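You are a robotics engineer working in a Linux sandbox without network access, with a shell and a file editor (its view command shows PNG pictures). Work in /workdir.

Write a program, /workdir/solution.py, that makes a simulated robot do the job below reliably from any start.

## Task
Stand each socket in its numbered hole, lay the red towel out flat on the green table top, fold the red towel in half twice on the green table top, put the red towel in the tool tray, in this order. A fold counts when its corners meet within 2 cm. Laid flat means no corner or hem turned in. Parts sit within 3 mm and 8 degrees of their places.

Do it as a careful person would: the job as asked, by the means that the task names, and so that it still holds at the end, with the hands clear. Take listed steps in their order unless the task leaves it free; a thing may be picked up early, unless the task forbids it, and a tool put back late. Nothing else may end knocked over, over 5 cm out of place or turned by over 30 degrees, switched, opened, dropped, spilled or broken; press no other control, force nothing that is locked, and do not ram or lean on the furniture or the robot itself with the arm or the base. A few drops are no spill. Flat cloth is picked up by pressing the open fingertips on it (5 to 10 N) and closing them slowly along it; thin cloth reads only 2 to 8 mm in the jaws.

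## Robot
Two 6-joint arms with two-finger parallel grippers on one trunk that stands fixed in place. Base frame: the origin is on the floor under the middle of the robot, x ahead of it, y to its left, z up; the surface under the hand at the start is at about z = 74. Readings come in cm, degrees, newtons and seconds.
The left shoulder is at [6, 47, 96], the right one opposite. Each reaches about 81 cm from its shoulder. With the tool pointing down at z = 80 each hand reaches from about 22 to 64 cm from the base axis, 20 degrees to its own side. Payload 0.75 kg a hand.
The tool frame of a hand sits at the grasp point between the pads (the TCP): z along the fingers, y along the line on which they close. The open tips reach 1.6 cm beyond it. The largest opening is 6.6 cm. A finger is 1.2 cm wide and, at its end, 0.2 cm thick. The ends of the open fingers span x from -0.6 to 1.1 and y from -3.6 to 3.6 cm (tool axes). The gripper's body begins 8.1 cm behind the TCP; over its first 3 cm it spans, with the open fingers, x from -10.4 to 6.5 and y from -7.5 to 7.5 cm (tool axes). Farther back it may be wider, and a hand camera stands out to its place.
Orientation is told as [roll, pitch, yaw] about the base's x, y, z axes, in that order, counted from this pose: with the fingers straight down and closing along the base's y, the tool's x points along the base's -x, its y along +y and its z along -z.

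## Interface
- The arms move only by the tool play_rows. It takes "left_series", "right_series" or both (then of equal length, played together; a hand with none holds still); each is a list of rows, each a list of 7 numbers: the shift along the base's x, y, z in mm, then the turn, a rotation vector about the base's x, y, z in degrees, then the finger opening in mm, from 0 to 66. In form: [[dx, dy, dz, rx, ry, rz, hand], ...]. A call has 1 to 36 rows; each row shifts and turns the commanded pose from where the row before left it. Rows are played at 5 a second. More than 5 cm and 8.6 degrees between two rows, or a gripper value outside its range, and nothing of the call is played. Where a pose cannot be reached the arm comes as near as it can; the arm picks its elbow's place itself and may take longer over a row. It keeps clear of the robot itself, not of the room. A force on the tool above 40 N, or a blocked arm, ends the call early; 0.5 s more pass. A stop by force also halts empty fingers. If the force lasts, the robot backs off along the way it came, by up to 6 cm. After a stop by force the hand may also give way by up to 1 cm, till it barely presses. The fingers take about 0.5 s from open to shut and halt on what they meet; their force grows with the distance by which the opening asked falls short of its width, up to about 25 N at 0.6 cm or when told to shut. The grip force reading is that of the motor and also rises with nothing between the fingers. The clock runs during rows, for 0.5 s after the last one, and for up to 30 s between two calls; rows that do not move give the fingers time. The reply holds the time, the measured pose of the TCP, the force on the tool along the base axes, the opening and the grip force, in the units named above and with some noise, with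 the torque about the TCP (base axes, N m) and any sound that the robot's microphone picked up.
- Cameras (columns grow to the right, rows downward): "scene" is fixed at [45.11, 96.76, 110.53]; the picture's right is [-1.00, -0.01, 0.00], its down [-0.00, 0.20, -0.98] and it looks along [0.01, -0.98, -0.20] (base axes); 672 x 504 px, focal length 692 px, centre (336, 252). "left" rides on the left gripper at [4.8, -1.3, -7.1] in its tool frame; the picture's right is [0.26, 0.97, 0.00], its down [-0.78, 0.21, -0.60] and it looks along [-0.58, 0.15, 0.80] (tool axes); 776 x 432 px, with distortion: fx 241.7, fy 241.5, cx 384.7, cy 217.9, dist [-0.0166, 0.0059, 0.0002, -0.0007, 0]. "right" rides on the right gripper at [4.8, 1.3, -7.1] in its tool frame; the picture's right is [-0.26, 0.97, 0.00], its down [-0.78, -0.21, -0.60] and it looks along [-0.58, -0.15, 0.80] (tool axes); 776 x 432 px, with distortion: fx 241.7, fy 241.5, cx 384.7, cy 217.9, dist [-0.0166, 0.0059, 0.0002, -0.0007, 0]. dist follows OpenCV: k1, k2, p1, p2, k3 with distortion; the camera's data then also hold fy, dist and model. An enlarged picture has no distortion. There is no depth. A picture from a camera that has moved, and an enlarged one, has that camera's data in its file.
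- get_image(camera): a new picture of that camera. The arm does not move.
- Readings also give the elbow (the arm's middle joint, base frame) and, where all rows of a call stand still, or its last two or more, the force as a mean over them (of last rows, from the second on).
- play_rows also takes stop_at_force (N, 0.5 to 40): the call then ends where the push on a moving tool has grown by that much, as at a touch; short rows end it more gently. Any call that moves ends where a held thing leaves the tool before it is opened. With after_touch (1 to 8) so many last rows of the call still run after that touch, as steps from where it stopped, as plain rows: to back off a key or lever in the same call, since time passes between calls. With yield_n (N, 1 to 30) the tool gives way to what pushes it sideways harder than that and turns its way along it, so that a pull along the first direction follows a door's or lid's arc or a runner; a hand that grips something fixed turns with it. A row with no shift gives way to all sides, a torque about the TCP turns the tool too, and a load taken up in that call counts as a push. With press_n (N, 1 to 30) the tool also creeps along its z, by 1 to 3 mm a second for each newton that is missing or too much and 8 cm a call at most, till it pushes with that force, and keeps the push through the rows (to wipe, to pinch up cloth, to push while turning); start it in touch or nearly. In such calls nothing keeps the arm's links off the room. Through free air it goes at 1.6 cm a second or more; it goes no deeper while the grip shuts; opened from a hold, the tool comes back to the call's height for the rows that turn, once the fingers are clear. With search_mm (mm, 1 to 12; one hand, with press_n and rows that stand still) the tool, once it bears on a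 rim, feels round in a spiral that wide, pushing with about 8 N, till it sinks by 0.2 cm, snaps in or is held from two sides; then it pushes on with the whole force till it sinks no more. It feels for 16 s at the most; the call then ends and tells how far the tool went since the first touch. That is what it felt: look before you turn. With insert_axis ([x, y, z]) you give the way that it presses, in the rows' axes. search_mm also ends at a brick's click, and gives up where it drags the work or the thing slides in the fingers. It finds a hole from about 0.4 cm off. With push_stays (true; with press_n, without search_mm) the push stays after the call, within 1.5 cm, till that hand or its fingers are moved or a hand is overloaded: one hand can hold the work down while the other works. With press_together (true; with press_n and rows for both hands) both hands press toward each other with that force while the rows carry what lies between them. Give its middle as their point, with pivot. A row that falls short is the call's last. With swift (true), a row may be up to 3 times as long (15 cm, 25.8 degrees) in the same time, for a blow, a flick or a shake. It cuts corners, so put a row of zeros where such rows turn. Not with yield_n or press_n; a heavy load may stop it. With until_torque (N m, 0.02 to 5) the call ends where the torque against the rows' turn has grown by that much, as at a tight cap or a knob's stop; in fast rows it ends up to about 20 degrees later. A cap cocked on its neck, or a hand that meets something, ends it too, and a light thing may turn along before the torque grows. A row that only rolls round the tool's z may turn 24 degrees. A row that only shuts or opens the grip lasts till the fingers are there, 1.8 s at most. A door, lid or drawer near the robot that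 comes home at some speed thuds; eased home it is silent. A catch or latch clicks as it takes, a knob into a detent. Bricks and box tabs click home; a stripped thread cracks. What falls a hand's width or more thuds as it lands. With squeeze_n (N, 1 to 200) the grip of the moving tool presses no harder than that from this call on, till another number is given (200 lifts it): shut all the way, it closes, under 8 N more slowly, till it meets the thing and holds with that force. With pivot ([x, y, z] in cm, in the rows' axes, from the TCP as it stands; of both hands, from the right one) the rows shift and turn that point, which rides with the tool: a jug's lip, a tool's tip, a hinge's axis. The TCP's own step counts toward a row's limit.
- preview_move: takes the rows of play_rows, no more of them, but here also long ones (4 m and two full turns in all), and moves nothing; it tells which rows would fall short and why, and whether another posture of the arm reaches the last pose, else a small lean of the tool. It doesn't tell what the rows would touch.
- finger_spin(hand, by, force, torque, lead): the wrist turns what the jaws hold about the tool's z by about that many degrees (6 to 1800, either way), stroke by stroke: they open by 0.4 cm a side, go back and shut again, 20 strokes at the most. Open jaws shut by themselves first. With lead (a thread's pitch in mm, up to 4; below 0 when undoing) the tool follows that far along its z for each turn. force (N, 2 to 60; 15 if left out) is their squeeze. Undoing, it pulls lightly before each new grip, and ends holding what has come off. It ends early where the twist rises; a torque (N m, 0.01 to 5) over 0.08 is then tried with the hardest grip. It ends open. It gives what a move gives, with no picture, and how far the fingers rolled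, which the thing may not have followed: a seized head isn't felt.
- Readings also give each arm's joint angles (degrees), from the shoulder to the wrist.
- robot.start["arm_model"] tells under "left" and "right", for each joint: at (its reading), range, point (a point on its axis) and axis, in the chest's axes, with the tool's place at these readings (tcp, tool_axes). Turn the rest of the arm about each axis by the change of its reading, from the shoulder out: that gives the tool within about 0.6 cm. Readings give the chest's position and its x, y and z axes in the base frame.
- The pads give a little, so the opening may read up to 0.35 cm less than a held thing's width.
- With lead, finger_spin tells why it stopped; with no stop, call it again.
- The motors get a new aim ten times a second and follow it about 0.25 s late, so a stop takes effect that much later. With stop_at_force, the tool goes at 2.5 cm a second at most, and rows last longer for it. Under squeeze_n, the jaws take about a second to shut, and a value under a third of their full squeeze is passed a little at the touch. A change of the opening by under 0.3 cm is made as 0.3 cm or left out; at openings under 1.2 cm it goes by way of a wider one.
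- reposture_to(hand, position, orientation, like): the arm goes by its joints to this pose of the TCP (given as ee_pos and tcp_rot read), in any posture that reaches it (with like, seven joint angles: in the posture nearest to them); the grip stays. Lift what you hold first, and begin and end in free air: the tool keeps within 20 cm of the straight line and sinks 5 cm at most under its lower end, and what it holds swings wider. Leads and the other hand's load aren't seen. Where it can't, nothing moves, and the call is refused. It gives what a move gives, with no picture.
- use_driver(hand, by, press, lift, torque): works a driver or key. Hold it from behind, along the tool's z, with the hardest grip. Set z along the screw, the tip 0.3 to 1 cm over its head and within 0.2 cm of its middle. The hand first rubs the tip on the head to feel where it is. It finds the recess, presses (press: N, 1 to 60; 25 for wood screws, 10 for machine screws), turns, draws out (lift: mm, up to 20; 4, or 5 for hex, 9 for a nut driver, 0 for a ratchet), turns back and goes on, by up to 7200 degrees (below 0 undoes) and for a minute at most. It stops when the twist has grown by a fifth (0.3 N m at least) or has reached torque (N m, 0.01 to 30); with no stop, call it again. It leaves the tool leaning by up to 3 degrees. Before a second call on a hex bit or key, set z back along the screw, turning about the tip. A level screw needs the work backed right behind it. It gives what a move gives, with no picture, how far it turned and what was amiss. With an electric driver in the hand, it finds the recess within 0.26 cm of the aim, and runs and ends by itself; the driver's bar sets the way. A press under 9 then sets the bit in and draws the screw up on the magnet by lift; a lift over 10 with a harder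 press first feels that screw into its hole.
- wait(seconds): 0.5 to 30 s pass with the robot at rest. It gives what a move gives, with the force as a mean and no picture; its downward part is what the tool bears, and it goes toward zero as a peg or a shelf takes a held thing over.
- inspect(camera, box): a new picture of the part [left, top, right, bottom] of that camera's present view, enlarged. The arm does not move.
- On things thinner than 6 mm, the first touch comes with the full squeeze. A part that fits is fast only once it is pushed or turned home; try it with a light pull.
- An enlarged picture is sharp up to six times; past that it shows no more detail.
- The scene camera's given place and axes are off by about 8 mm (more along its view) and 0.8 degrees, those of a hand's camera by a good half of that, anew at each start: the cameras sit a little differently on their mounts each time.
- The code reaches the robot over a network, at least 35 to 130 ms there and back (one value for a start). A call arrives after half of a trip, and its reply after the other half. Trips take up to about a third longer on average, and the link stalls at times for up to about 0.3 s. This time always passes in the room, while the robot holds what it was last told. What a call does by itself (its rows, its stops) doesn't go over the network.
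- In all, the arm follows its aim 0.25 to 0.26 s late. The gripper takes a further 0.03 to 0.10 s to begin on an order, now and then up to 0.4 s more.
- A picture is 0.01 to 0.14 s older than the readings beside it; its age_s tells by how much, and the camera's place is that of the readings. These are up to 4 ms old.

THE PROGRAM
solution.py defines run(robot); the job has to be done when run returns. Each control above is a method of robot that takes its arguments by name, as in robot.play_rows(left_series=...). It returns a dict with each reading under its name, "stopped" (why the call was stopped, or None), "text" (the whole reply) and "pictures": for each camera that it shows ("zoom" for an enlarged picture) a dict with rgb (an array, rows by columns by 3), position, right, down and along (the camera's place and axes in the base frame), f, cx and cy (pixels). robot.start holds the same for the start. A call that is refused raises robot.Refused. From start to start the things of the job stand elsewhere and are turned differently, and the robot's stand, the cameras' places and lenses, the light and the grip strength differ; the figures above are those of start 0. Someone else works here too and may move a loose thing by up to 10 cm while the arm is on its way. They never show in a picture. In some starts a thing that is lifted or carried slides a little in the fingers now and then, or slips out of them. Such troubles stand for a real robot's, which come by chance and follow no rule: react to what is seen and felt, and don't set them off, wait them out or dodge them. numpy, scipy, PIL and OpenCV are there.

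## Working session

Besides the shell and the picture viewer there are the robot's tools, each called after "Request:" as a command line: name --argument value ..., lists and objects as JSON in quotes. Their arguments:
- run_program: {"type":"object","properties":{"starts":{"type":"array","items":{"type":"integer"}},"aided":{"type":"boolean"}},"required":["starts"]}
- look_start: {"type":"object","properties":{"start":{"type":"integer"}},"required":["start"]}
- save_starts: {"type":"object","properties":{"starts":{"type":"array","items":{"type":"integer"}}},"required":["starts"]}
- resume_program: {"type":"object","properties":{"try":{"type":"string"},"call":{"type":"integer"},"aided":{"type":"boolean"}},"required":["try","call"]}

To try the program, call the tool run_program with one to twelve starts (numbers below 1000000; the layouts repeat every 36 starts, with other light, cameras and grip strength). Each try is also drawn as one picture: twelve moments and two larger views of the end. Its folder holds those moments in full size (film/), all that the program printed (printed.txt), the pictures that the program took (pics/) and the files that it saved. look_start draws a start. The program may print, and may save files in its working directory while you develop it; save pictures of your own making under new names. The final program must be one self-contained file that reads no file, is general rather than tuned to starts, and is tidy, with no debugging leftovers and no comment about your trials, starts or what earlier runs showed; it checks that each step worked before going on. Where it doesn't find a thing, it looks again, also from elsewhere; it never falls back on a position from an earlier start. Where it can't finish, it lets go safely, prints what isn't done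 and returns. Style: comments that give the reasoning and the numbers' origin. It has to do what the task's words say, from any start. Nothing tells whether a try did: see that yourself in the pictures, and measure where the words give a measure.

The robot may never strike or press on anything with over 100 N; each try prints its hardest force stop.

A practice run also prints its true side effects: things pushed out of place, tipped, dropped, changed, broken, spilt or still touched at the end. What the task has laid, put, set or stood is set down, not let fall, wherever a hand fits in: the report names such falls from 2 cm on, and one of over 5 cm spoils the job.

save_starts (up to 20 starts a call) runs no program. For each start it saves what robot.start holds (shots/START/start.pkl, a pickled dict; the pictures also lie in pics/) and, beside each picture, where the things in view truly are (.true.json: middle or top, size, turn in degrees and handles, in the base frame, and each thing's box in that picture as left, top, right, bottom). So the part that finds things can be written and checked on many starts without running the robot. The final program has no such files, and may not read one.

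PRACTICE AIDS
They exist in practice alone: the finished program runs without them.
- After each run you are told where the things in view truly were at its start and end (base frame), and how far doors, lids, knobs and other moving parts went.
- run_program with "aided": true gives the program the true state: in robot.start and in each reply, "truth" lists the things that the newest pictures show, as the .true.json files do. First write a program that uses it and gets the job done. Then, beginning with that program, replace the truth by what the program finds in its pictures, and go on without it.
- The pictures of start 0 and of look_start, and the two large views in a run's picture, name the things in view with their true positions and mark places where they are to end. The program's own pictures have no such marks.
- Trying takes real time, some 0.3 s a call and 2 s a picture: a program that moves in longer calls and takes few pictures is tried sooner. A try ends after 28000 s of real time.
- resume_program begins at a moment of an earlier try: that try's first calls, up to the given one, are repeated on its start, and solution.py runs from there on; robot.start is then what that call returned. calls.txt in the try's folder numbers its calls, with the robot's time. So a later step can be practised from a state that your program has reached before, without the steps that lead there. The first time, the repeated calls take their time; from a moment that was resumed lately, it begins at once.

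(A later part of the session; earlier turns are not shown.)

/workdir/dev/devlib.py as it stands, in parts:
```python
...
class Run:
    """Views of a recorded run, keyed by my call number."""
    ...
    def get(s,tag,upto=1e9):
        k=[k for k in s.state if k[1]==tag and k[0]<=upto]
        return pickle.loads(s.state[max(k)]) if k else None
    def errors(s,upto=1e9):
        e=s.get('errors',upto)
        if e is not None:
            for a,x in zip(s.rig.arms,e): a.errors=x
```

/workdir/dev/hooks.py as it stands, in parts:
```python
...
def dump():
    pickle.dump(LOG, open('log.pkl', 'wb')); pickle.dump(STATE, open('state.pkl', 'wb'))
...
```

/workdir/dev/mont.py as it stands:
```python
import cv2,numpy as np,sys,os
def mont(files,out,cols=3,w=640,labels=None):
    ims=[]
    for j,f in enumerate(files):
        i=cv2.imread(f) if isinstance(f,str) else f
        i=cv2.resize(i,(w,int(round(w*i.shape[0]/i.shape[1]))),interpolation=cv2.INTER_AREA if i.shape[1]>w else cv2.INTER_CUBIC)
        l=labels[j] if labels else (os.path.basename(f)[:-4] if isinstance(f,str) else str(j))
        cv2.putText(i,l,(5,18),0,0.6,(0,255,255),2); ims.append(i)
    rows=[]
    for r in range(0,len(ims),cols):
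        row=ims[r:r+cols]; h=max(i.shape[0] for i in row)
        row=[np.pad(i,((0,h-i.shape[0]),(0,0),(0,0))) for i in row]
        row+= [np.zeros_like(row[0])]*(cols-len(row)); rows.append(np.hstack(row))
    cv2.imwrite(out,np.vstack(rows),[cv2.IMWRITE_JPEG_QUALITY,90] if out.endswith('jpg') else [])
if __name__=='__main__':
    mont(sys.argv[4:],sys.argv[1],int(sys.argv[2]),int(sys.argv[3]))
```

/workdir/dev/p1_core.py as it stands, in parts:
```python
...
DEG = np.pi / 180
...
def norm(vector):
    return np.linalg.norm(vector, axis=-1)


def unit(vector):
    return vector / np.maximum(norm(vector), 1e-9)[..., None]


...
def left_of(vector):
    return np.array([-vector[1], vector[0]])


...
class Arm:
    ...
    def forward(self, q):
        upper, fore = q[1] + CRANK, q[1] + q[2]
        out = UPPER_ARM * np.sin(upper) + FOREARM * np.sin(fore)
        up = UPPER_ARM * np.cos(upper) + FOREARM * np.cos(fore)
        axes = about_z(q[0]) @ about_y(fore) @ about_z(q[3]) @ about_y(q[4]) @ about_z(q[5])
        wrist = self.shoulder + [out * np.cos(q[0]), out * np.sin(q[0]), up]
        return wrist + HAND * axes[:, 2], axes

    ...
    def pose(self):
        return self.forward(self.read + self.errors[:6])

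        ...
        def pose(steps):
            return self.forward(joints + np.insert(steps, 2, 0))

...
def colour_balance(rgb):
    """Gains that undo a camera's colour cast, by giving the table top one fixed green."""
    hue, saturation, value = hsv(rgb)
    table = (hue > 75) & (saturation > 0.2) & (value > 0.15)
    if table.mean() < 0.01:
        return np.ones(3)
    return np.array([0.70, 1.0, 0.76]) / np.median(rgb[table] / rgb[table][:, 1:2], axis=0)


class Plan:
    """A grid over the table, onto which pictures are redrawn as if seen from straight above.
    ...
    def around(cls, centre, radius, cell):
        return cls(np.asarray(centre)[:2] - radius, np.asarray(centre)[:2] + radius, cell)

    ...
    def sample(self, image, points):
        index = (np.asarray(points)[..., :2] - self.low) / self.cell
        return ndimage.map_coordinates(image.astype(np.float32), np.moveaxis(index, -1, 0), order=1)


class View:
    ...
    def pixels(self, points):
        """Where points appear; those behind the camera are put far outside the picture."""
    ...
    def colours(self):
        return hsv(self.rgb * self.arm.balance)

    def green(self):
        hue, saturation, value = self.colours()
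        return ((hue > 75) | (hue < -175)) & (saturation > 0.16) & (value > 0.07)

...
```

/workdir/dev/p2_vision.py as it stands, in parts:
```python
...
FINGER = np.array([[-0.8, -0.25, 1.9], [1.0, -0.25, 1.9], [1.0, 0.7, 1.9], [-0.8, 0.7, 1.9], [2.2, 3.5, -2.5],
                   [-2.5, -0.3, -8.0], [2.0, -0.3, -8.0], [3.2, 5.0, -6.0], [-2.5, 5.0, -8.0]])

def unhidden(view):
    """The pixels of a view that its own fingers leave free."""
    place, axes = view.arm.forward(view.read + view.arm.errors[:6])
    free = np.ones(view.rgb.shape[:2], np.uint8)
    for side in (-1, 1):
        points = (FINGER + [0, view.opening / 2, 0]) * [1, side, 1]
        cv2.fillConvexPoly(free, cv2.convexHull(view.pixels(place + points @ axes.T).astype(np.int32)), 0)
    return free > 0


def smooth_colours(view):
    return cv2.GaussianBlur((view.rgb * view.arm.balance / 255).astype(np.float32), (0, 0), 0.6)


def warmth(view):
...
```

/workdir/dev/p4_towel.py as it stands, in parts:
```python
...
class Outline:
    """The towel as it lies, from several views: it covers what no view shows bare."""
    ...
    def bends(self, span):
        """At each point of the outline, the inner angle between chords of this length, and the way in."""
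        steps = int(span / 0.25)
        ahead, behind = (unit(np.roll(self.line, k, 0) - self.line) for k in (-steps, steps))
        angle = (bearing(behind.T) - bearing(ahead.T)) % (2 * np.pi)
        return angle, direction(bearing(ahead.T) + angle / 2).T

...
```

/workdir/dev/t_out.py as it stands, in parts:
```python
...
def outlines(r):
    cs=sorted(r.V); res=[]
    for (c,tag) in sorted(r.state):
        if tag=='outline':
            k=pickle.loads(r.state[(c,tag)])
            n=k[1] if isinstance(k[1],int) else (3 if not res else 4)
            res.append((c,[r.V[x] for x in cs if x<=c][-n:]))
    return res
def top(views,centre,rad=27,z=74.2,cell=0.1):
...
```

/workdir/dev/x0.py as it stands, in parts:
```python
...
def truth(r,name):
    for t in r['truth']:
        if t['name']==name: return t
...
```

View /workdir/v/a.jpg

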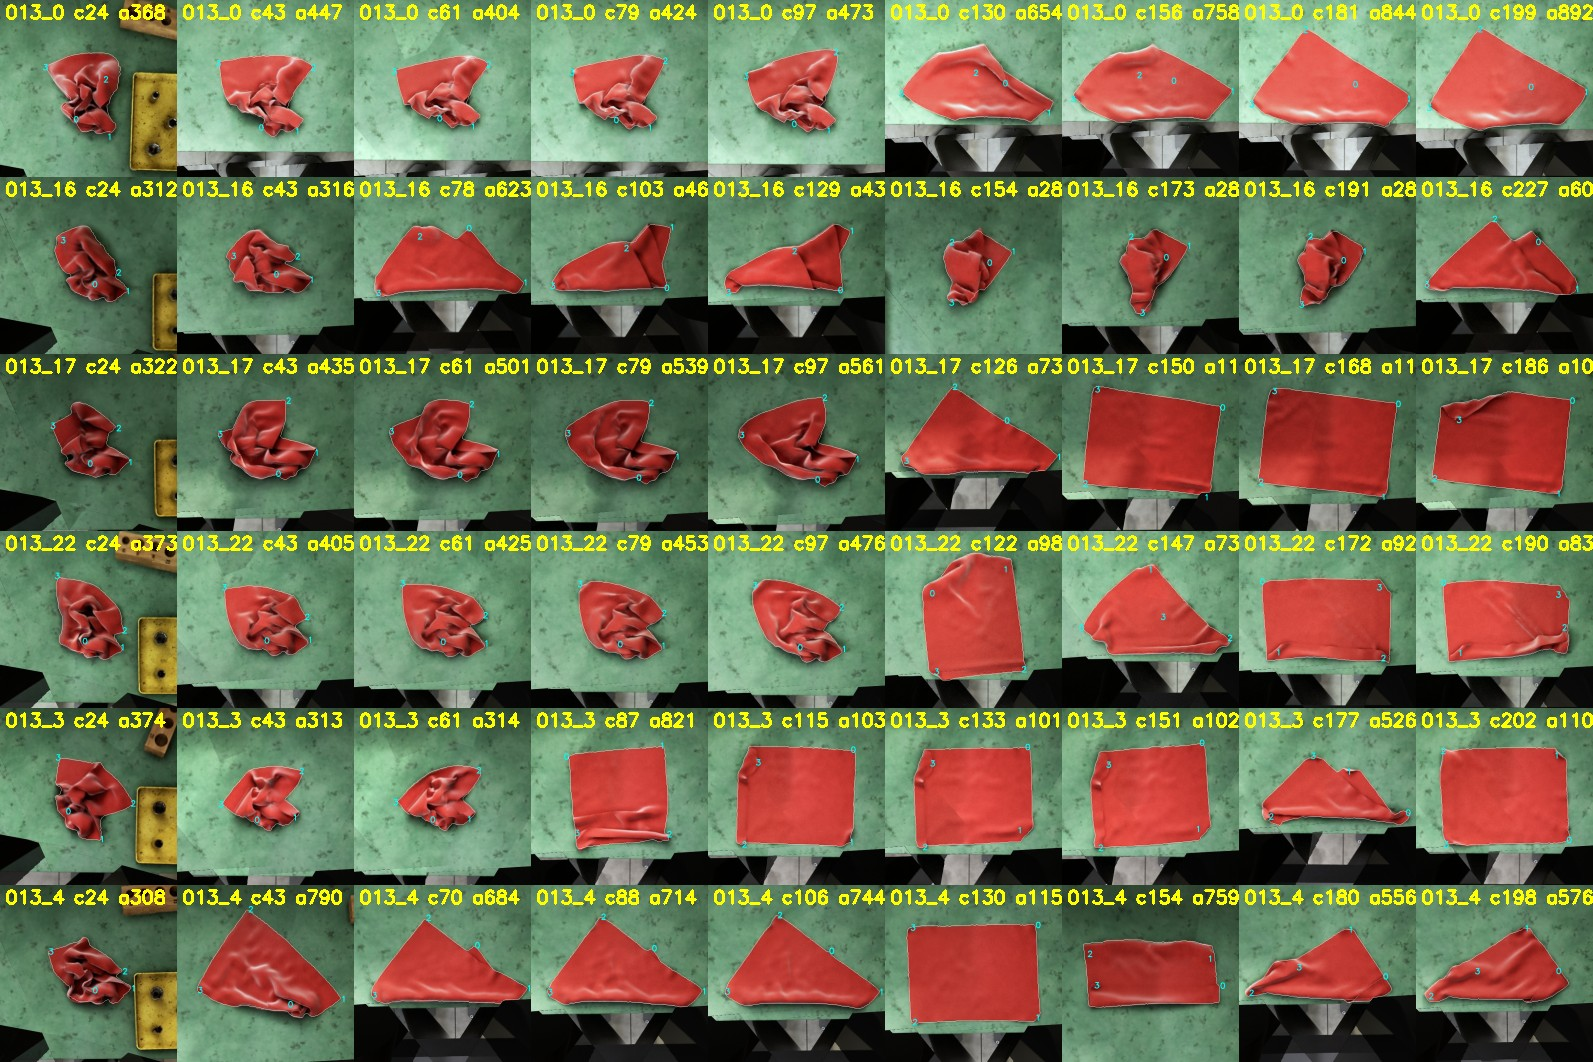

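```bash
cd /workdir/dev; cat > x1.py <<'E'
from t_out import *
r=Run('013_start29'); c,views=outlines(r)[4+1]
ims=[]
for v in views:
    free=unhidden(v); h,s,val=v.colours(); other=v.green()|((h>24)&(s>0.4)&(val>0.15))
    im=v.rgb[...,::-1].copy(); im[~free]=im[~free]//2+[90,0,0]; im[other&free]=im[other&free]//2+[0,120,0]
    ims.append(im)
mont(ims,'/workdir/v/a.jpg',2,700,None)
E
python3 x1.py
```

```text
(no output)
```

View /workdir/v/a.jpg

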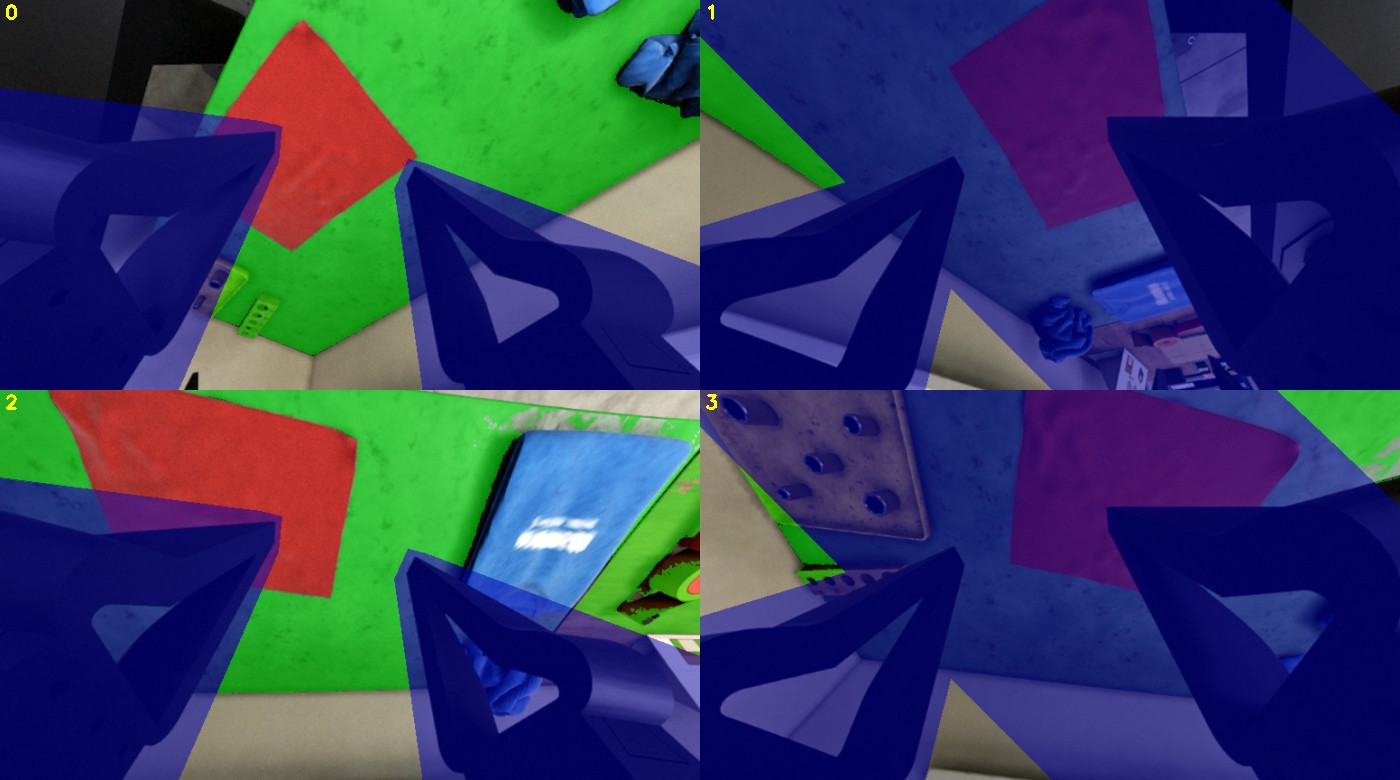

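```bash
cd /workdir/dev; python3 - <<'E'
s=open('p2_vision.py').read()
old=s[s.index('def unhidden'):s.index('def smooth_colours')]
new='''def unhidden(view):
    """The pixels of a view that its own fingers leave free."""
    place, axes = view.arm.forward(view.read + view.arm.errors[:6])
    camera, camera_axes = view.pose()
    free = np.ones(view.rgb.shape[:2], np.uint8)
    for side in (-1, 1):
        points = place + ((FINGER + [0, view.opening / 2, 0]) * [1, side, 1]) @ axes.T
        # The fingers begin beside the lens; what lies there is drawn as if a cm in front of it.
        points += np.outer(np.maximum(1 - (points - camera) @ camera_axes[:, 2], 0), camera_axes[:, 2])
        cv2.fillConvexPoly(free, cv2.convexHull(view.pixels(points).astype(np.int32)), 0)
    return free > 0


'''
open('p2_vision.py','w').write(s.replace(old,new))
s=open('p1_core.py').read()
s=s.replace("np.median(rgb[table] / rgb[table][:, 1:2], axis=0)","np.median(rgb[table] / np.maximum(rgb[table][:, 1:2], 1), axis=0)")
open('p1_core.py','w').write(s)
E
cat > t_data.py <<'E'
"""cache of all outlines: views + truth"""
from t_out import *
import sys
data=pickle.load(open('outl.pkl','rb')) if os.path.exists('outl.pkl') else {}
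for n in sorted(os.path.basename(p) for a in sys.argv[1:] for p in glob.glob('/workdir/runs/'+a+'*')):
    r=Run(n)
    for c,views in outlines(r):
        t=r.truth[c].get('red towel')
        if t and len(views)==4:
            o=Outline(views); im,px=top(views,o.middle,cell=0.12)
            o.views=None; o.plan=None
            data[(n,c)]=dict(o=o,corners=np.array(t['own_corners']),open=t['lies_open'],im=im)
pickle.dump(data,open('outl.pkl','wb')); print(len(data))
E
rm -f outl.pkl; time python3 t_data.py 011 012 013 014
```

```text
116
real	0m55.735s
user	0m45.167s
sys	0m8.105s
```

```bash
cd /workdir/dev; cat > x2.py <<'E'
import pickle
from p4_towel import *
np.set_printoptions(precision=1,suppress=True,linewidth=200)
data=pickle.load(open('outl.pkl','rb'))
plan=Plan((20, -62), (90, 40), 0.15)
rows=[]
for key,d in data.items():
    o=d['o']; o.plan=plan
    a3,inw=o.bends(3.0); a6,_=o.bends(6.0); a15,_=o.bends(1.5)
    dist=cv2.distanceTransform(1-o.mask,cv2.DIST_L2,3)*0.15
    spill=(o.red>0)&(dist>0.2)&(dist<3)
    sharpest = (a3 == ndimage.minimum_filter1d(a3, 17, mode="wrap")) & (a3 < 150 * DEG)
    im=d['im']; mp=Plan.around(o.middle,27,0.12); g=cv2.GaussianBlur(im[::-1,::-1].astype(np.float32),(0,0),1.0)
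    lg=np.log(g[...,2]+10); lg2=np.log(g[...,1]+10)
    gr=np.hypot(*np.gradient(lg))+np.hypot(*np.gradient(lg2))
    inside=plan.sample(cv2.distanceTransform(o.mask,cv2.DIST_L2,3)*0.15,mp.points)>0.6
    for i in np.flatnonzero(sharpest):
        p=o.line[i]; dd=norm(d['corners'][:,:2]-p)
        sp=(spill&(norm(plan.points-p)<4)).sum()*0.0225
        m=inside&(norm(mp.points-p)<5)
        rows.append((key,dd.min(),a15[i]/DEG,a3[i]/DEG,a6[i]/DEG,sp,100*gr[m].mean() if m.any() else 9,d['open']))
R=np.array([r[1:] for r in rows]); T=R[:,0]<2.0
print(len(R),T.sum())
for name,k,edges in (('a3',2,[0,60,75,85,95,105,115,125,135,150]),('a6',3,[0,60,75,85,95,105,115,125,135,150,200]),('spill',4,[0,.2,.5,1,2,4,8,50]),('tex',5,[0,1,1.5,2,3,4,6,8,12,50])):
    print(name,[('%g'%lo,int((T&(R[:,k]>=lo)&(R[:,k]<hi)).sum()),int((~T&(R[:,k]>=lo)&(R[:,k]<hi)).sum())) for lo,hi in zip(edges,edges[1:])])
pickle.dump(rows,open('/tmp/rows.pkl','wb'))
M=(R[:,2]<120)&(R[:,2]>60)
for name,k,edges in (('spill',4,[0,.2,.5,1,2,4,8,50]),('tex',5,[0,1,1.5,2,3,4,6,8,12,50])):
    print(name,[('%g'%lo,int((M&T&(R[:,k]>=lo)&(R[:,k]<hi)).sum()),int((M&~T&(R[:,k]>=lo)&(R[:,k]<hi)).sum())) for lo,hi in zip(edges,edges[1:])])
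E
python3 x2.py
```

```text
687 317
a3 [('0', 0, 7), ('60', 13, 6), ('75', 18, 5), ('85', 79, 23), ('95', 103, 36), ('105', 46, 35), ('115', 29, 58), ('125', 20, 69), ('135', 9, 131)]
a6 [('0', 8, 5), ('60', 13, 8), ('75', 35, 12), ('85', 99, 23), ('95', 100, 16), ('105', 28, 31), ('115', 14, 42), ('125', 9, 56), ('135', 7, 100), ('150', 4, 77)]
spill [('0', 170, 122), ('0.2', 42, 53), ('0.5', 28, 41), ('1', 25, 63), ('2', 31, 48), ('4', 10, 26), ('8', 11, 17)]
tex [('0', 1, 0), ('1', 17, 1), ('1.5', 38, 8), ('2', 78, 13), ('3', 40, 33), ('4', 48, 52), ('6', 16, 45), ('8', 37, 94), ('12', 42, 124)]
spill [('0', 153, 39), ('0.2', 38, 14), ('0.5', 23, 7), ('1', 19, 23), ('2', 26, 28), ('4', 8, 9), ('8', 11, 6)]
tex [('0', 1, 0), ('1', 17, 1), ('1.5', 37, 3), ('2', 69, 5), ('3', 37, 11), ('4', 39, 22), ('6', 15, 17), ('8', 25, 32), ('12', 38, 35)]
```

```bash
cd /workdir/dev; cat > x2.py <<'E'
import pickle, collections
from p4_towel import *
np.set_printoptions(precision=1,suppress=True,linewidth=200)
data=pickle.load(open('outl.pkl','rb'))
plan=Plan((20, -62), (90, 40), 0.15)
def tips(o):
    a3,inw=o.bends(3.0); a6,_=o.bends(6.0)
    dist=cv2.distanceTransform(1-o.mask,cv2.DIST_L2,3)*0.15
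    spill=plan.points[(o.red>0)&(dist>0.2)&(dist<3)]
    sharpest = (a3 == ndimage.minimum_filter1d(a3, 17, mode="wrap")) & (a3 < 150 * DEG)
    out=[]
    for i in np.flatnonzero(sharpest):
        sp=(norm(spill-o.line[i])<4).sum()*0.0225
        like=1/(1+((a3[i]/DEG-92)/22)**2+((a6[i]/DEG-90)/18)**2+min(sp,3)/3)
        out.append((i,like))
    return out
def bow(o,i,j):
    n=len(o.line)
    if (j-i)%n>n/2: i,j=j,i
    pts=o.line[np.arange(i,i+(j-i)%n+1)%n]; d=unit(pts[-1]-pts[0])
    return np.abs((pts-pts[0])@left_of(d)).mean()
res=collections.Counter(); 
for key,d in data.items():
    o=d['o']; T=tips(o); best=[]
    def lab(i):
        dd=norm(d['corners'][:,:2]-o.line[i]); return int(dd.argmin()) if dd.min()<2.5 else None
    def cat(a,b):
        if a is None and b is None: return 'none'
        if a is None or b is None: return 'one'
        if a==b: return 'same'
        return 'diag' if (a-b)%2==0 else 'long' if a+b==3 else 'short'
    for (i,la),(j,lb) in itertools.combinations(T,2):
        c=norm(o.line[i]-o.line[j])
        if c<15: continue
        straight=1/(1+(bow(o,i,j)/1.5)**2)
        s=np.sqrt(la*lb)*(1+straight*np.interp(c,[24,27,30,33,36,40,42],[0.2,0.5,0.5,0.6,2,2,0]))*np.interp(c,[15,22,40,44],[0.8,1,1,0.4])
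        best.append((s,cat(lab(i),lab(j)),lab(i),lab(j),c))
    best.sort(key=lambda x:-x[0])
    avail=min([b[1] for b in best],key=['long','short','diag','one','none','same'].index)
    stage='heap' if o.area<520 else 'mid' if o.area<950 else 'open'
    res[stage,avail,best[0][1]]+=1
    if best[0][1]!=avail and stage!='heap': print(key,int(o.area),avail,[('%.2f'%b[0],)+b[1:4]+(int(b[4]),) for b in best[:3]])
for k in sorted(res): print(k,res[k])
E
python3 x2.py
```

```text
('011_start16', 74) 891 long [('2.43', 'none', None, None, 36), ('1.89', 'long', 0, 3, 38), ('0.98', 'one', 3, None, 21)]
('011_start17', 96) 837 one [('2.62', 'none', None, None, 36), ('1.23', 'one', 1, None, 38), ('0.98', 'one', 1, None, 22)]
('012_start29', 109) 787 long [('1.13', 'one', 0, None, 33), ('0.89', 'long', 0, 3, 31), ('0.59', 'short', 1, 0, 24)]
('012_start29', 165) 642 short [('1.42', 'one', None, 2, 32), ('0.60', 'one', 2, None, 36), ('0.58', 'none', None, None, 24)]
('013_start0', 156) 758 diag [('0.42', 'one', 1, None, 28), ('0.30', 'diag', 1, 3, 48), ('0.27', 'one', None, 3, 27)]
('013_start16', 78) 623 long [('0.56', 'short', 1, 0, 23), ('0.48', 'one', None, 0, 24), ('0.45', 'long', 0, 3, 34)]
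('013_start16', 227) 605 long [('0.61', 'short', 2, 3, 28), ('0.60', 'long', 1, 2, 32), ('0.41', 'one', 1, None, 22)]
('013_start22', 122) 982 short [('0.84', 'one', 2, None, 34), ('0.39', 'short', 2, 3, 28), ('0.32', 'one', 2, None, 24)]
('013_start22', 172) 926 long [('1.73', 'one', 2, None, 37), ('0.84', 'one', 0, None, 23), ('0.73', 'long', 3, 0, 35)]
('013_start22', 190) 833 one [('1.73', 'none', None, None, 35), ('0.86', 'one', 0, None, 23), ('0.65', 'one', None, 0, 35)]
('013_start3', 87) 821 long [('1.08', 'short', 1, 0, 29), ('0.82', 'one', 0, None, 28), ('0.78', 'long', 2, 1, 28)]
('013_start3', 133) 1017 diag [('0.72', 'one', 0, None, 31), ('0.59', 'one', None, 2, 29), ('0.52', 'one', None, 2, 35)]
('013_start3', 151) 1020 diag [('0.68', 'one', 0, None, 31), ('0.62', 'one', None, 2, 28), ('0.45', 'one', None, 2, 36)]
('013_start3', 177) 526 long [('0.21', 'one', 0, None, 40), ('0.17', 'long', 0, 3, 33), ('0.16', 'short', 3, 2, 24)]
('013_start4', 180) 556 long [('0.43', 'one', None, 1, 21), ('0.32', 'long', 1, 2, 37), ('0.23', 'none', None, None, 36)]
('013_start4', 198) 576 long [('0.44', 'one', None, 1, 20), ('0.44', 'long', 1, 2, 37), ('0.20', 'one', None, 2, 43)]
('013_start7', 123) 835 long [('1.38', 'short', 1, 0, 29), ('1.26', 'long', 2, 1, 30), ('0.77', 'diag', 2, 0, 41)]
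('014_start29', 266) 768 short [('1.34', 'one', None, 2, 38), ('0.48', 'short', 2, 3, 27), ('0.33', 'one', None, 3, 38)]
('heap', 'diag', 'diag') 1
('heap', 'diag', 'one') 1
('heap', 'long', 'diag') 4
('heap', 'long', 'long') 6
('heap', 'long', 'one') 5
('heap', 'long', 'short') 10
('heap', 'one', 'none') 1
('heap', 'one', 'one') 4
('heap', 'short', 'diag') 7
('heap', 'short', 'none') 1
('heap', 'short', 'one') 4
('heap', 'short', 'short') 17
('mid', 'diag', 'one') 1
('mid', 'long', 'long') 15
('mid', 'long', 'none') 1
('mid', 'long', 'one') 5
('mid', 'long', 'short') 4
('mid', 'none', 'none') 1
('mid', 'one', 'none') 2
('mid', 'one', 'one') 2
('mid', 'short', 'one') 2
('mid', 'short', 'short') 1
('open', 'diag', 'one') 2
('open', 'long', 'long') 18
('open', 'short', 'one') 1
```

```bash
cd /workdir/dev; cat > x3.py <<'E'
import pickle, collections
from p4_towel import *
np.set_printoptions(precision=1,suppress=True,linewidth=200)
data=pickle.load(open('outl.pkl','rb'))
def quad(line):
    corners=cv2.boxPoints(cv2.minAreaRect(line.astype(np.float32))).astype(float)
    for near in (3,1.2,0.8):
        sides=[]
        for a,b in zip(corners,np.roll(corners,-1,0)):
            u=unit(b-a); s=(line-a)@u/norm(b-a); on=(np.abs((line-a)@left_of(u))<near)&(s>0.08)&(s<0.92)
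            if on.sum()<8: sides.append(np.r_[left_of(u),-left_of(u)@a]); continue
            f=cv2.fitLine(line[on].astype(np.float32),cv2.DIST_L1,0,0.01,0.01).ravel().astype(float)
            sides.append(np.r_[left_of(f[:2]),-left_of(f[:2])@f[2:]])
        x=np.cross(np.roll(sides,1,0),sides); corners=x[:,:2]/x[:,2:]
    return corners
for key,d in sorted(data.items(),key=lambda kv:-kv[1]['o'].area):
    o=d['o']
    if o.area<950: break
    q=quad(o.line); L=norm(np.roll(q,-1,0)-q); k=0 if L[0]>L[1] else 1
    dent=np.array([norm(o.line-c).min() for c in q]); T=d['corners']
    tr=np.array([norm(T[:,:2]-c).min() for c in q]); tz=np.array([T[norm(T[:,:2]-c).argmin(),2]-74 for c in q])
    edge=np.concatenate([np.linspace(a,b,30) for a,b in zip(q,np.roll(q,-1,0))]); dev=np.array([norm(edge-p).min() for p in o.line]).max()
    print(key[0][1:3],key[0][9:],key[1],int(o.area),d['open'],np.roll(L,-k),'dent',dent,'true',tr,'z',tz,'TL',norm(np.roll(T,-1,0)-T))
E
python3 x3.py
```

```text
13 4 130 1150 0.98 [39.4 29.3 39.4 29.1] dent [0.3 1.  0.5 0.9] true [1.2 1.  0.7 1.9] z [0.1 1.  0.2 1.3] TL [28.2 37.5 28.8 38.2]
13 7 169 1148 0.99 [39.1 29.4 39.6 29.2] dent [1.  0.6 0.5 1.1] true [1.3 0.4 0.6 1. ] z [2.  0.1 0.1 0.1] TL [28.8 37.4 28.2 39.3]
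13 29 192 1148 0.99 [39.5 29.4 38.8 29.4] dent [1.1 0.4 1.  0.4] true [1.7 0.6 1.6 0.2] z [1.6 0.1 1.3 1.3] TL [27.9 37.7 28.  38.7]
13 29 168 1146 1.0 [39.8 29.6 38.8 28.9] dent [0.4 0.8 1.  1. ] true [0.2 1.4 1.2 0.4] z [0.7 0.1 0.1 0.1] TL [28.8 38.6 28.1 38.3]
13 7 187 1144 0.99 [39.4 29.4 39.4 29. ] dent [1.1 0.7 0.6 1.1] true [1.2 0.5 0.7 1.5] z [1.9 0.1 0.1 0.1] TL [28.7 37.8 27.8 38.2]
13 29 144 1144 0.99 [39.4 29.4 39.1 29.2] dent [0.7 1.  0.9 1. ] true [0.9 1.8 1.  0.2] z [1.1 0.1 0.1 0.1] TL [28.4 38.1 28.2 38.5]
13 17 168 1138 0.97 [39.3 29.5 39.2 28.6] dent [0.5 0.3 1.3 0.5] true [0.9 0.6 2.2 0.8] z [2.  0.1 1.3 0.1] TL [28.8 37.7 28.  38. ]
13 7 151 1131 0.98 [38.5 29.3 39.2 29.2] dent [0.1 0.7 0.5 0.6] true [1.3 0.3 0.7 0.9] z [1.9 0.1 0.1 0.2] TL [28.5 36.9 28.5 39.3]
14 29 228 1128 0.98 [39.1 29.6 39.1 28.5] dent [0.6 1.3 0.7 1.6] true [0.9 1.9 1.1 2. ] z [0.6 0.1 0.1 0.1] TL [27.5 38.1 27.6 36.7]
13 29 126 1124 0.98 [38.6 29.5 39.2 29.1] dent [2.7 0.4 0.4 1. ] true [1.  1.  0.7 0.3] z [1.1 0.1 0.1 0.1] TL [28.7 38.1 28.6 38.5]
13 17 150 1123 0.97 [39.5 30.2 38.9 27.3] dent [0.8 0.3 0.8 0.6] true [1.3 0.8 1.8 0.8] z [2.  0.3 1.5 0.1] TL [27.9 37.3 29.  38.6]
14 29 186 1116 0.97 [38.9 28.2 38.8 29.5] dent [0.6 0.5 1.2 1.2] true [1.1 1.1 1.6 1.8] z [0.9 0.1 0.1 0.1] TL [29.  38.5 25.9 36.3]
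14 29 246 1116 0.97 [39.1 29.2 38.6 28.7] dent [0.7 1.2 0.6 1.3] true [1.1 1.9 1.2 1.9] z [0.6 0.1 0.1 0.1] TL [27.6 37.9 27.  36.4]
13 29 108 1107 0.97 [39.3 29.4 38.6 28.5] dent [3.6 0.5 0.4 1. ] true [0.8 1.  0.8 0.4] z [1.4 0.1 0.1 0.1] TL [27.9 38.8 28.5 38.1]
13 3 202 1106 0.96 [38.2 29.2 38.6 29.3] dent [1.  0.8 2.6 1. ] true [0.8 0.7 3.9 1.3] z [1.  0.1 2.3 0.1] TL [26.1 34.7 28.5 37.5]
13 17 186 1077 0.92 [38.9 29.7 39.8 28.9] dent [0.9 0.2 6.6 0.6] true [ 0.9  0.5 12.3  0.8] z [2.1 0.3 0.2 0.1] TL [28.8 38.1 19.3 35.1]
13 29 90 1056 0.92 [40.  30.3 36.2 26.2] dent [2.5 0.6 0.8 1.3] true [2.  0.8 1.2 0.9] z [2.5 0.1 0.1 0.1] TL [24.3 39.6 28.6 36.9]
13 3 115 1030 0.9 [35.7 29.4 35.4 29.5] dent [1.3 0.7 3.  0.2] true [1.2 0.9 7.7 2.5] z [0.1 0.1 0.6 1.2] TL [28.2 32.7 25.4 29.3]
13 3 151 1020 0.89 [35.4 29.4 35.6 29.3] dent [0.4 2.7 0.5 3.2] true [1.6 5.1 1.  7.2] z [0.8 0.1 0.1 0.6] TL [26.3 30.3 25.4 29.3]
13 3 133 1017 0.88 [35.6 28.6 36.  29.6] dent [0.4 2.8 0.5 3.3] true [2.6 5.2 1.  7.4] z [1.2 0.1 0.1 0.7] TL [25.5 29.4 25.6 29.4]
13 22 122 982 0.85 [34.9 28.4 38.9 29.5] dent [2.3 0.4 0.8 9.5] true [ 3.4  0.5  4.4 12.9] z [2.1 0.1 0.1 0.1] TL [23.6 31.  26.8 24. ]
```

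```bash
cd /workdir/dev; sed -n 60,444p p3_sockets.py
```

```text
class Sockets:
    """Stands the sockets in the block, with the right hand. Holes that are out of reach or too
    near the wall are brought nearer: the fingertips, shut in an empty hole, slide the block, and
    slide it back before the last holes are filled."""

    def __init__(self, rig, views):
        self.rig, self.arm = rig, rig.right
        self.empty = list(range(5))
        self.towel = find_red(views, Plan(BENCH_LOW, BENCH_HIGH, 1.0))
        self.tray, self.standing = None, {}
        self.read_tray(views[:3])
        self.block = find_block(views[2:5], self.empty)
        self.home = None            # where the block is to end
        self.grip = None            # the held socket's foot and axis, in the tool's axes

    # ------------------------------------------------------------ looking

    def read_tray(self, views):
        """Tell the sockets in the tray apart by their widths; the jaws check this later."""
        tray = find_tray(views)
        self.tray = self.tray if tray is None else tray
        found = [] if self.tray is None else find_sockets(views, self.tray)
        cost = np.array([[(circle[2] + 0.12 - SOCKET_WIDTHS[i]) ** 2 for circle in found] for i in self.empty])
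        self.standing = {self.empty[row]: at_height(found[column], TRAY_FLOOR)
                         for row, column in zip(*optimize.linear_sum_assignment(cost))}
        note('tray', self.tray, 'standing', self.standing, 'found', *found)  # dev

    def look_from(self, stops):
        views = []
        for place, tilt, roll in stops:
            place = at_height(np.maximum(place[:2], [30, self.rig.wall + 13]), place[2])
            self.rig.travel(self.arm, looking(self.arm, place, tilt, roll), rest=2,
                            opening=FULL_OPEN if self.grip is None else None)
            views.append(self.rig.look(self.arm))
        return views

    def look_at_tray(self):
        middle = np.array([42, -47]) if self.tray is None else self.tray[:2]
        self.read_tray(self.look_from([(at_height(middle + shift, 93), tilt, roll) for shift, tilt, roll in
                                       (((6, 2), -25, 0), ((-2, 4), -15, -25), ((9, -3), -20, 20))]))

    def look_at_block(self):
        """Find the block anew: from just short of where it should be, then from farther off. If
        someone has moved it, its home has moved with it."""
        middle = np.array([68, -45]) if self.block is None else self.block[:2]
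        out = middle - self.arm.shoulder[:2]
        near = self.arm.shoulder[:2] + unit(out) * min(norm(out) - 7, 61)
        views = []
        for stops in ([(at_height(near, 90), 15, 0)],
                      [(at_height(near + [-5, 7], 93), 0, -20), (at_height(near + [-5, -7], 93), 0, 20)],
                      [((52, -22, 93), 0, -30), ((50, -48, 96), -15, 0)]):
            views += self.look_from(stops)
            block = find_block(views, self.empty)
            if block is not None:
                self.block = block
                return
        raise Trouble("the socket block was not found")

    def follow_block(self):
        """Find a block that is not where it was left. Someone has moved it, and so its home."""
        before = self.block
        self.look_at_block()
        if norm(self.block[:2] - before[:2]) > 2:
            self.home = self.home + self.block[:2] - before[:2]

    # ------------------------------------------------------------ what the arm can reach

    def headings(self, foot, tilt):
        """The headings at which a socket standing here can be held and lifted, the best first."""
        def ease(heading):
            axes = hand_axes(heading, tilt)
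            return self.rig.fits(self.arm, gripping(foot, axes), gripping(at_height(foot, CARRY_HEIGHT), axes))

        eases = {heading: ease(heading) for heading in HEADINGS}
        return sorted((heading for heading in HEADINGS if eases[heading] > 0),
                      key=lambda heading: 0.05 * abs(heading - self.arm.radial(foot)) - min(eases[heading], 8 * DEG))

    def seat(self, index, shift=0):
        return at_height(placed(self.block, HOLES[index]) + shift, BLOCK_TOP - HOLE_DEPTH)

    def reaches(self, index, shift=0, tilts=TILTS[:-1]):
        return any(self.headings(self.seat(index, shift), tilt) for tilt in tilts[::-1])

    def choose_grip(self, foot, seat):
        """Axes for picking up and for setting down. They share their tilt, so the socket arrives
        upright; the least tilt that will do gives the camera the best view of the hole."""
        for tilt in TILTS:
            for there, here in itertools.product(self.headings(seat, tilt)[:3], self.headings(foot, tilt)):
                start, goal = (gripping(at_height(place, CARRY_HEIGHT), hand_axes(heading, tilt))
                               for place, heading in ((foot, here), (seat, there)))
                if min(self.arm.margin(pose) for pose in self.rig.way(start, goal, 0)) > 0:
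                    return start[1], goal[1]
        return None

    # ------------------------------------------------------------ sliding the block

    def clearance(self, shift):
        """The gaps that the shifted block leaves: to wall or towel, and to the tray."""
        block = self.block + np.r_[shift, np.zeros(4)]
        edge = placed(block, border(BLOCK_SIZE, 2.0))
        return (min(edge[:, 1].min() - self.rig.wall, beyond(block, BLOCK_SIZE, self.towel).min(initial=9) + 1.5),
                beyond(self.tray, TRAY_SIZE, edge).min())

    def fetching_shift(self, holes):
        """The shift that brings these holes within easy reach. The block stays off wall and towel;
        only where it must, it nudges the tray, by no more than 3 of the 5 cm that are allowed."""
        least, best = min(1.0, self.clearance(np.zeros(2))[0] - 0.05), (np.inf, None)
        for step in ring(1.0, 24):
            for shift in np.arange(17)[:, None] * step:
                gap, tray_gap = self.clearance(shift)
                if gap < least or tray_gap < -3:
                    break
                places = placed(self.block, HOLES[holes]) + shift
                far = norm(places - self.arm.shoulder[:2]).max() - EASY_REACH
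                cost = (max(far, 0) + 2 * max(far - 3, 0) + max(self.rig.wall + 8 - places[:, 1].min(), 0)
                        + 1.5 * max(1.5 - tray_gap, 0) + 0.1 * norm(shift))
                best = min(best, (cost, shift), key=lambda choice: choice[0])
        return best[1]

    def hook_path(self, index, shift):
        """Places and axes for sliding the block by a hole, each with the least tilt that reaches."""
        places = placed(self.block, HOLES[index]) + np.linspace(0, 1, 2 + int(norm(shift) / 5))[:, None] * shift
        for swing in np.array([0, -20, -40]) * DEG:
            heading = self.arm.radial(places[0]) + swing
            axes = [next((hand_axes(heading, tilt) for tilt in np.r_[TILTS, 45 * DEG] if self.rig.fits(
                self.arm, *[hooking(place, hand_axes(heading, tilt), depth) for depth in (1.2, -3.5)]) > 0), None)
                for place in places]
            if all(each is not None for each in axes):
                return places, axes
        return None

    def slide_block(self, shift):
        """Slide the block, and look where it has got to. The fingers wedge in the hole, so the block
        hardly turns; still, a hole on the line of the slide and ahead of the middle is best."""
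        rig, arm = self.rig, self.arm

        def lever(index):
            along, across = own(np.r_[self.block[:2], bearing(shift)], placed(self.block, HOLES[index]))
            return abs(across) - 0.3 * along

        for index in sorted(self.empty, key=lever):
            path = self.hook_path(index, shift)
            if path is not None:
                break
        else:
            return False
        places, axes = path
        note('slide', index, shift, 'from', self.block, 'tilts', [int(np.arccos(-a[2, 2]) / DEG + .5) for a in axes])  # dev
        rig.travel(arm, hooking(places[0], axes[0], -3.5), opening=0.0, rest=1)
        seen, length = refine_block(rig.look(arm), self.block, self.empty)
        note('slide look', seen, length)  # dev
        if length < 8:
            self.follow_block()
            return True
        places = places + placed(seen, HOLES[index]) - places[0]
        rig.go(arm, hooking(places[0], axes[0], -1.0), speed=6)
        rig.go(arm, hooking(places[0], axes[0]), speed=3)
        note('hooked', arm.tip(), hooking(places[0], axes[0])[0] - arm.pose()[0])  # dev
        if arm.tip()[2] < seen[3] - 0.5:
            for place, turned in zip(places[1:], axes[1:]):
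                rig.go(arm, hooking(place, turned), speed=5)
                note('slid', arm.tip(), hooking(place, turned)[0] - arm.pose()[0], arm.force)  # dev
            self.block = seen + np.r_[shift, np.zeros(4)]
        self.withdraw(5)
        self.look_at_block()
        note('slid to', self.block)  # dev
        return True

    def slide_home(self):
        """Slide the block back as far as its empty holes stay within reach."""
        way = self.home - self.block[:2]
        for share in np.arange(1, 0, -0.05):
            if norm(share * way) < 1.5:
                return False
            if all(self.reaches(index, share * way) for index in self.empty) and self.slide_block(share * way):
                return True

    def withdraw(self, distance):
        place, axes = self.arm.pose()
        self.rig.go(self.arm, (place + distance * unit(UP - axes[:, 2]), axes), speed=8)

    # ------------------------------------------------------------ one socket

    def holding(self, index):
        """The pads give, so the jaws read a mm less than the socket's width."""
        return abs(self.arm.opening + 0.1 - SOCKET_WIDTHS[index]) < 0.3

    def held(self):
        place, axes = self.arm.pose()
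        return place + axes @ self.grip[0], axes @ self.grip[1]

    def note_grip(self, foot, axis):
        place, axes = self.arm.pose()
        self.grip = axes.T @ (foot - place), axes.T @ axis

    def close_on(self, index, foot, axis):
        """Shut the jaws on a socket and measure how it sits in them."""
        self.rig.jaws({self.arm: [0.0, 0.0]})
        place, axes = self.arm.pose()
        # Shutting has drawn the socket to the middle between the jaws.
        foot = foot - axes[:, 1] * ((foot + GRIP_HEIGHT * axis - place) @ axes[:, 1])
        foot, axis, share = refine_socket(self.rig.look(self.arm), foot, axis, SOCKET_WIDTHS[index],
                                          np.array([0.12, 0.12, 0.04, 0.008]))
        self.note_grip(foot, axis)
        note('in hand', self.arm.opening, *self.grip, share)  # dev

    def let_go(self, index):
        self.rig.jaws({self.arm: [SOCKET_WIDTHS[index] + 1.4] * 2})
        self.grip = None

    def pick(self, index, axes):
        """Grip a socket and lift it; True if it is in the hand then."""
        rig, arm, width = self.rig, self.arm, SOCKET_WIDTHS[index]
        foot = self.standing.pop(index)
        rig.travel(arm, gripping(foot + 4.5 * UP, axes), opening=width + 2.6, rest=1)
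        tops = [top for top in socket_tops(rig.look(arm), foot[2] + SOCKET_HEIGHT) if norm(top[:2] - foot[:2]) < 1.5]
        note('pick', index, foot, 'seen', *tops)  # dev
        if not tops:
            return False
        foot = at_height(tops[0], foot[2])
        rig.go(arm, gripping(foot + 1.5 * UP, axes), speed=8)
        rig.go(arm, gripping(foot, axes), speed=4)
        rig.settle({arm: gripping(foot, axes)}, within=0.3, tries=2)
        foot, _, share = refine_socket(rig.look(arm), foot, UP, width, np.array([0.25, 0.25, 0.08, 1e-3]))
        note('at socket', arm.pose()[0] - gripping(foot, axes)[0], share)  # dev
        self.close_on(index, foot, UP)
        gripped = int(np.abs(SOCKET_WIDTHS - 0.1 - arm.opening).argmin())
        if gripped != index or not self.holding(index):
            if self.holding(gripped) and gripped in self.standing:
                self.standing[index], self.standing[gripped] = self.standing[gripped], foot
            self.let_go(max(index, gripped))
            self.withdraw(4)
            return False
        place, turned = arm.pose()
        rig.go(arm, (place + (CARRY_HEIGHT - foot[2]) * UP, turned), speed=10)
        return self.holding(index)

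    def check_grip(self, view, index):
        """Measure the socket in the hand again; widely, if the picture shows that it has slid."""
        same, slid = (refine_socket(view, *self.held(), SOCKET_WIDTHS[index], np.array(spread))
                      for spread in ([0.05, 0.05, 0.05, 0.008], [0.3, 0.3, 0.4, 0.1]))
        note('check grip', same[0] - self.held()[0], same[2], slid[0] - self.held()[0], slid[1], slid[2])  # dev
        self.note_grip(*(slid if slid[2] > same[2] + 0.08 else same)[:2])

    def from_hole(self, index):
        return self.held()[0] - block_points(self.block, HOLES[index])

    def over_hole(self, index, axes, height):
        """The pose near axes that holds the socket upright, its foot this high over its hole."""
        axes = turn(np.cross(axes @ self.grip[1], UP)) @ axes
        return block_points(self.block, HOLES[index]) + height * UP - axes @ self.grip[0], axes

    def steer(self, index, offset, **options):
        """Take the socket's foot to this offset from the mouth of its hole."""
        axes = self.over_hole(index, self.arm.pose()[1], 0)[1]
        target = block_points(self.block, HOLES[index]) + offset
        self.rig.go(self.arm, self.arm.steered(self.grip[0], target, axes), speed=3, **options)
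        note('steer', offset, self.from_hole(index), self.arm.force)  # dev

    def enter(self, index, aim):
        """Line the socket up just over its hole and dip it in; True if it has entered.
        The dip is the shoulder's alone: it is on its way down already, so no dead band shows, and
        a socket that lands on the rim stays there, pressed with a few newtons."""
        arm = self.arm
        out = unit(at_height(self.held()[0] - arm.shoulder, 0))
        lean = (arm.shoulder[2] - BLOCK_TOP) / norm(self.held()[0][:2] - arm.shoulder[:2])

        def on_arc(height):
            return (aim[0] + lean * height) * out + aim[1] * np.cross(UP, out) + height * UP

        for height in (0.9, 0.5, 0.4, 0.35, 0.3):
            now = self.from_hole(index)
            if now[2] > max(height, 0.5) + 0.15 or norm(now - on_arc(now[2])) > 0.05:
                self.steer(index, on_arc(min(height, now[2] - 0.05)))
        self.rig.go(arm, arm.dipped(self.from_hole(index)[2] + 0.85), speed=2, rest=1)
        note('dip', aim, self.from_hole(index), arm.force)  # dev
        return self.from_hole(index)[2] < -0.35

    def push_home(self, index):
        """Lower an entered socket until it sinks no more, let go and look; True if it is seated."""
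        for _ in range(3):
            before = self.from_hole(index)
            self.steer(index, np.r_[before[:2], -HOLE_DEPTH - 0.4], rest=1)
            if self.from_hole(index)[2] < max(0.3 - HOLE_DEPTH, before[2] - 9) or self.from_hole(index)[2] > before[2] - 0.1:
                break
        if self.from_hole(index)[2] > 0.7 - HOLE_DEPTH:
            return False
        foot, axis = self.held()
        self.let_go(index)
        view = self.rig.look(self.arm)
        seat = at_height(foot, self.block[3] - HOLE_DEPTH)
        down, up = (refine_socket(view, *guess, SOCKET_WIDTHS[index], np.array([0.1, 0.1, 0.1, 0.02]), hidden=HOLE_DEPTH)
                    for guess in ((seat, UP), (foot, axis)))
        foot, axis, _ = up if up[2] > down[2] + 0.1 else down
        note('seated', down[0] - seat, down[2], up[0] - seat, up[1], up[2])  # dev
        if foot[2] < seat[2] + 0.4:
            return True
        self.close_on(index, foot, axis)
        return False

    def insert(self, index, axes):
        """Bring the held socket over its hole and lower it in; True once it is seated.
        Socket and hole are measured in the same picture, so the arm's own errors drop out."""
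        rig, arm = self.rig, self.arm
        height = CARRY_HEIGHT - BLOCK_TOP
        rig.travel(arm, self.over_hole(index, axes, height), height=0)
        for aim in HOLE_AIMS:
            if not self.holding(index):
                return False
            if self.from_hole(index)[2] > 3:
                rig.go(arm, self.over_hole(index, axes, 2.4), speed=8, rest=1)
            view = rig.look(arm)
            self.check_grip(view, index)
            block, length = refine_block(view, np.r_[self.block[:3], self.level], self.empty)
            note('over hole', block, length)  # dev
            if length < 9:
                self.follow_block()
                if not self.reaches(index, tilts=TILTS):
                    return False
                rig.travel(arm, self.over_hole(index, axes, height), height=0)
                continue
            self.block = block
            note('foot', self.from_hole(index))  # dev
            if norm(self.from_hole(index)[:2]) > 0.7:
                rig.go(arm, self.over_hole(index, axes, 1.8), speed=5)
                note('again', self.from_hole(index))  # dev
            if self.enter(index, aim) and self.push_home(index):
                return True
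            place, turned = arm.pose()
            rig.go(arm, (place + (1.6 - self.from_hole(index)[2]) * UP, turned), speed=4, rest=1)
        return False

    def place(self, index):
        grips = self.choose_grip(self.standing[index], self.seat(index))
        note('PLACE', index, grips and [int(np.arccos(-a[2, 2]) / DEG + .5) for a in grips], grips and [int(bearing(a[:, 2]) / DEG) for a in grips], 'R', norm(self.seat(index)[:2] - self.arm.shoulder[:2]))  # dev
        if grips is None:
            raise Trouble("no grip takes the %d socket to its hole" % SOCKET_NAMES[index])
        foot, self.level = self.standing[index], self.block[3]
        if self.pick(index, grips[0]) and self.insert(index, grips[1]):
            self.empty.remove(index)
        elif self.grip is not None and self.holding(index):
            self.put_back(index, foot, grips[0])
        else:
            note('LOST', index, TRUTH.get(['thirteen', 'seventeen', 'nineteen', 'twenty-two', 'twenty-seven'][index] + ' millimetre socket'))  # dev
            self.grip = None
            return
        self.withdraw(4.5)

    def put_back(self, index, foot, axes):
        """Stand the held socket where it was taken from."""
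        axes = turn(np.cross(axes @ self.grip[1], UP)) @ axes
        place = foot - axes @ self.grip[0]
        self.rig.travel(self.arm, (place + 2.5 * UP, axes), height=place[2] + CARRY_HEIGHT - foot[2])
        self.rig.go(self.arm, (place - 0.2 * UP, axes), speed=3, rest=1)
        self.standing[index] = at_height(self.held()[0], foot[2])
        self.let_go(index)

    def run(self):
        if self.block is None:
            self.look_at_block()
        self.home = self.block[:2]
        slides = looks = 0
        for _ in range(30):
            if not self.empty:
                return
            # Farthest first, so that no socket stands between the camera and the next hole.
            order = sorted(self.empty, key=lambda i: -norm(self.seat(i)[:2] - self.arm.shoulder[:2]))
            # The last hole stays empty for sliding the block back.
            awkward = [i for i in order if not self.reaches(i, self.home - self.block[:2])][:len(order) - 1]
            wanted = awkward or order
            if slides < 8 and not awkward and norm(self.home - self.block[:2]) > 2.5 and self.slide_home():
                slides += 1
            elif slides < 8 and not self.reaches(wanted[0]) and self.fetch(wanted):
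                slides += 1
            elif wanted[0] in self.standing:
                self.place(wanted[0])
            elif looks < 4:
                self.look_at_tray()
                looks += 1
            else:
                raise Trouble("socket not found")

    def fetch(self, holes):
        shift = self.fetching_shift(holes)
        return norm(shift) > 0.5 and self.slide_block(shift)
```

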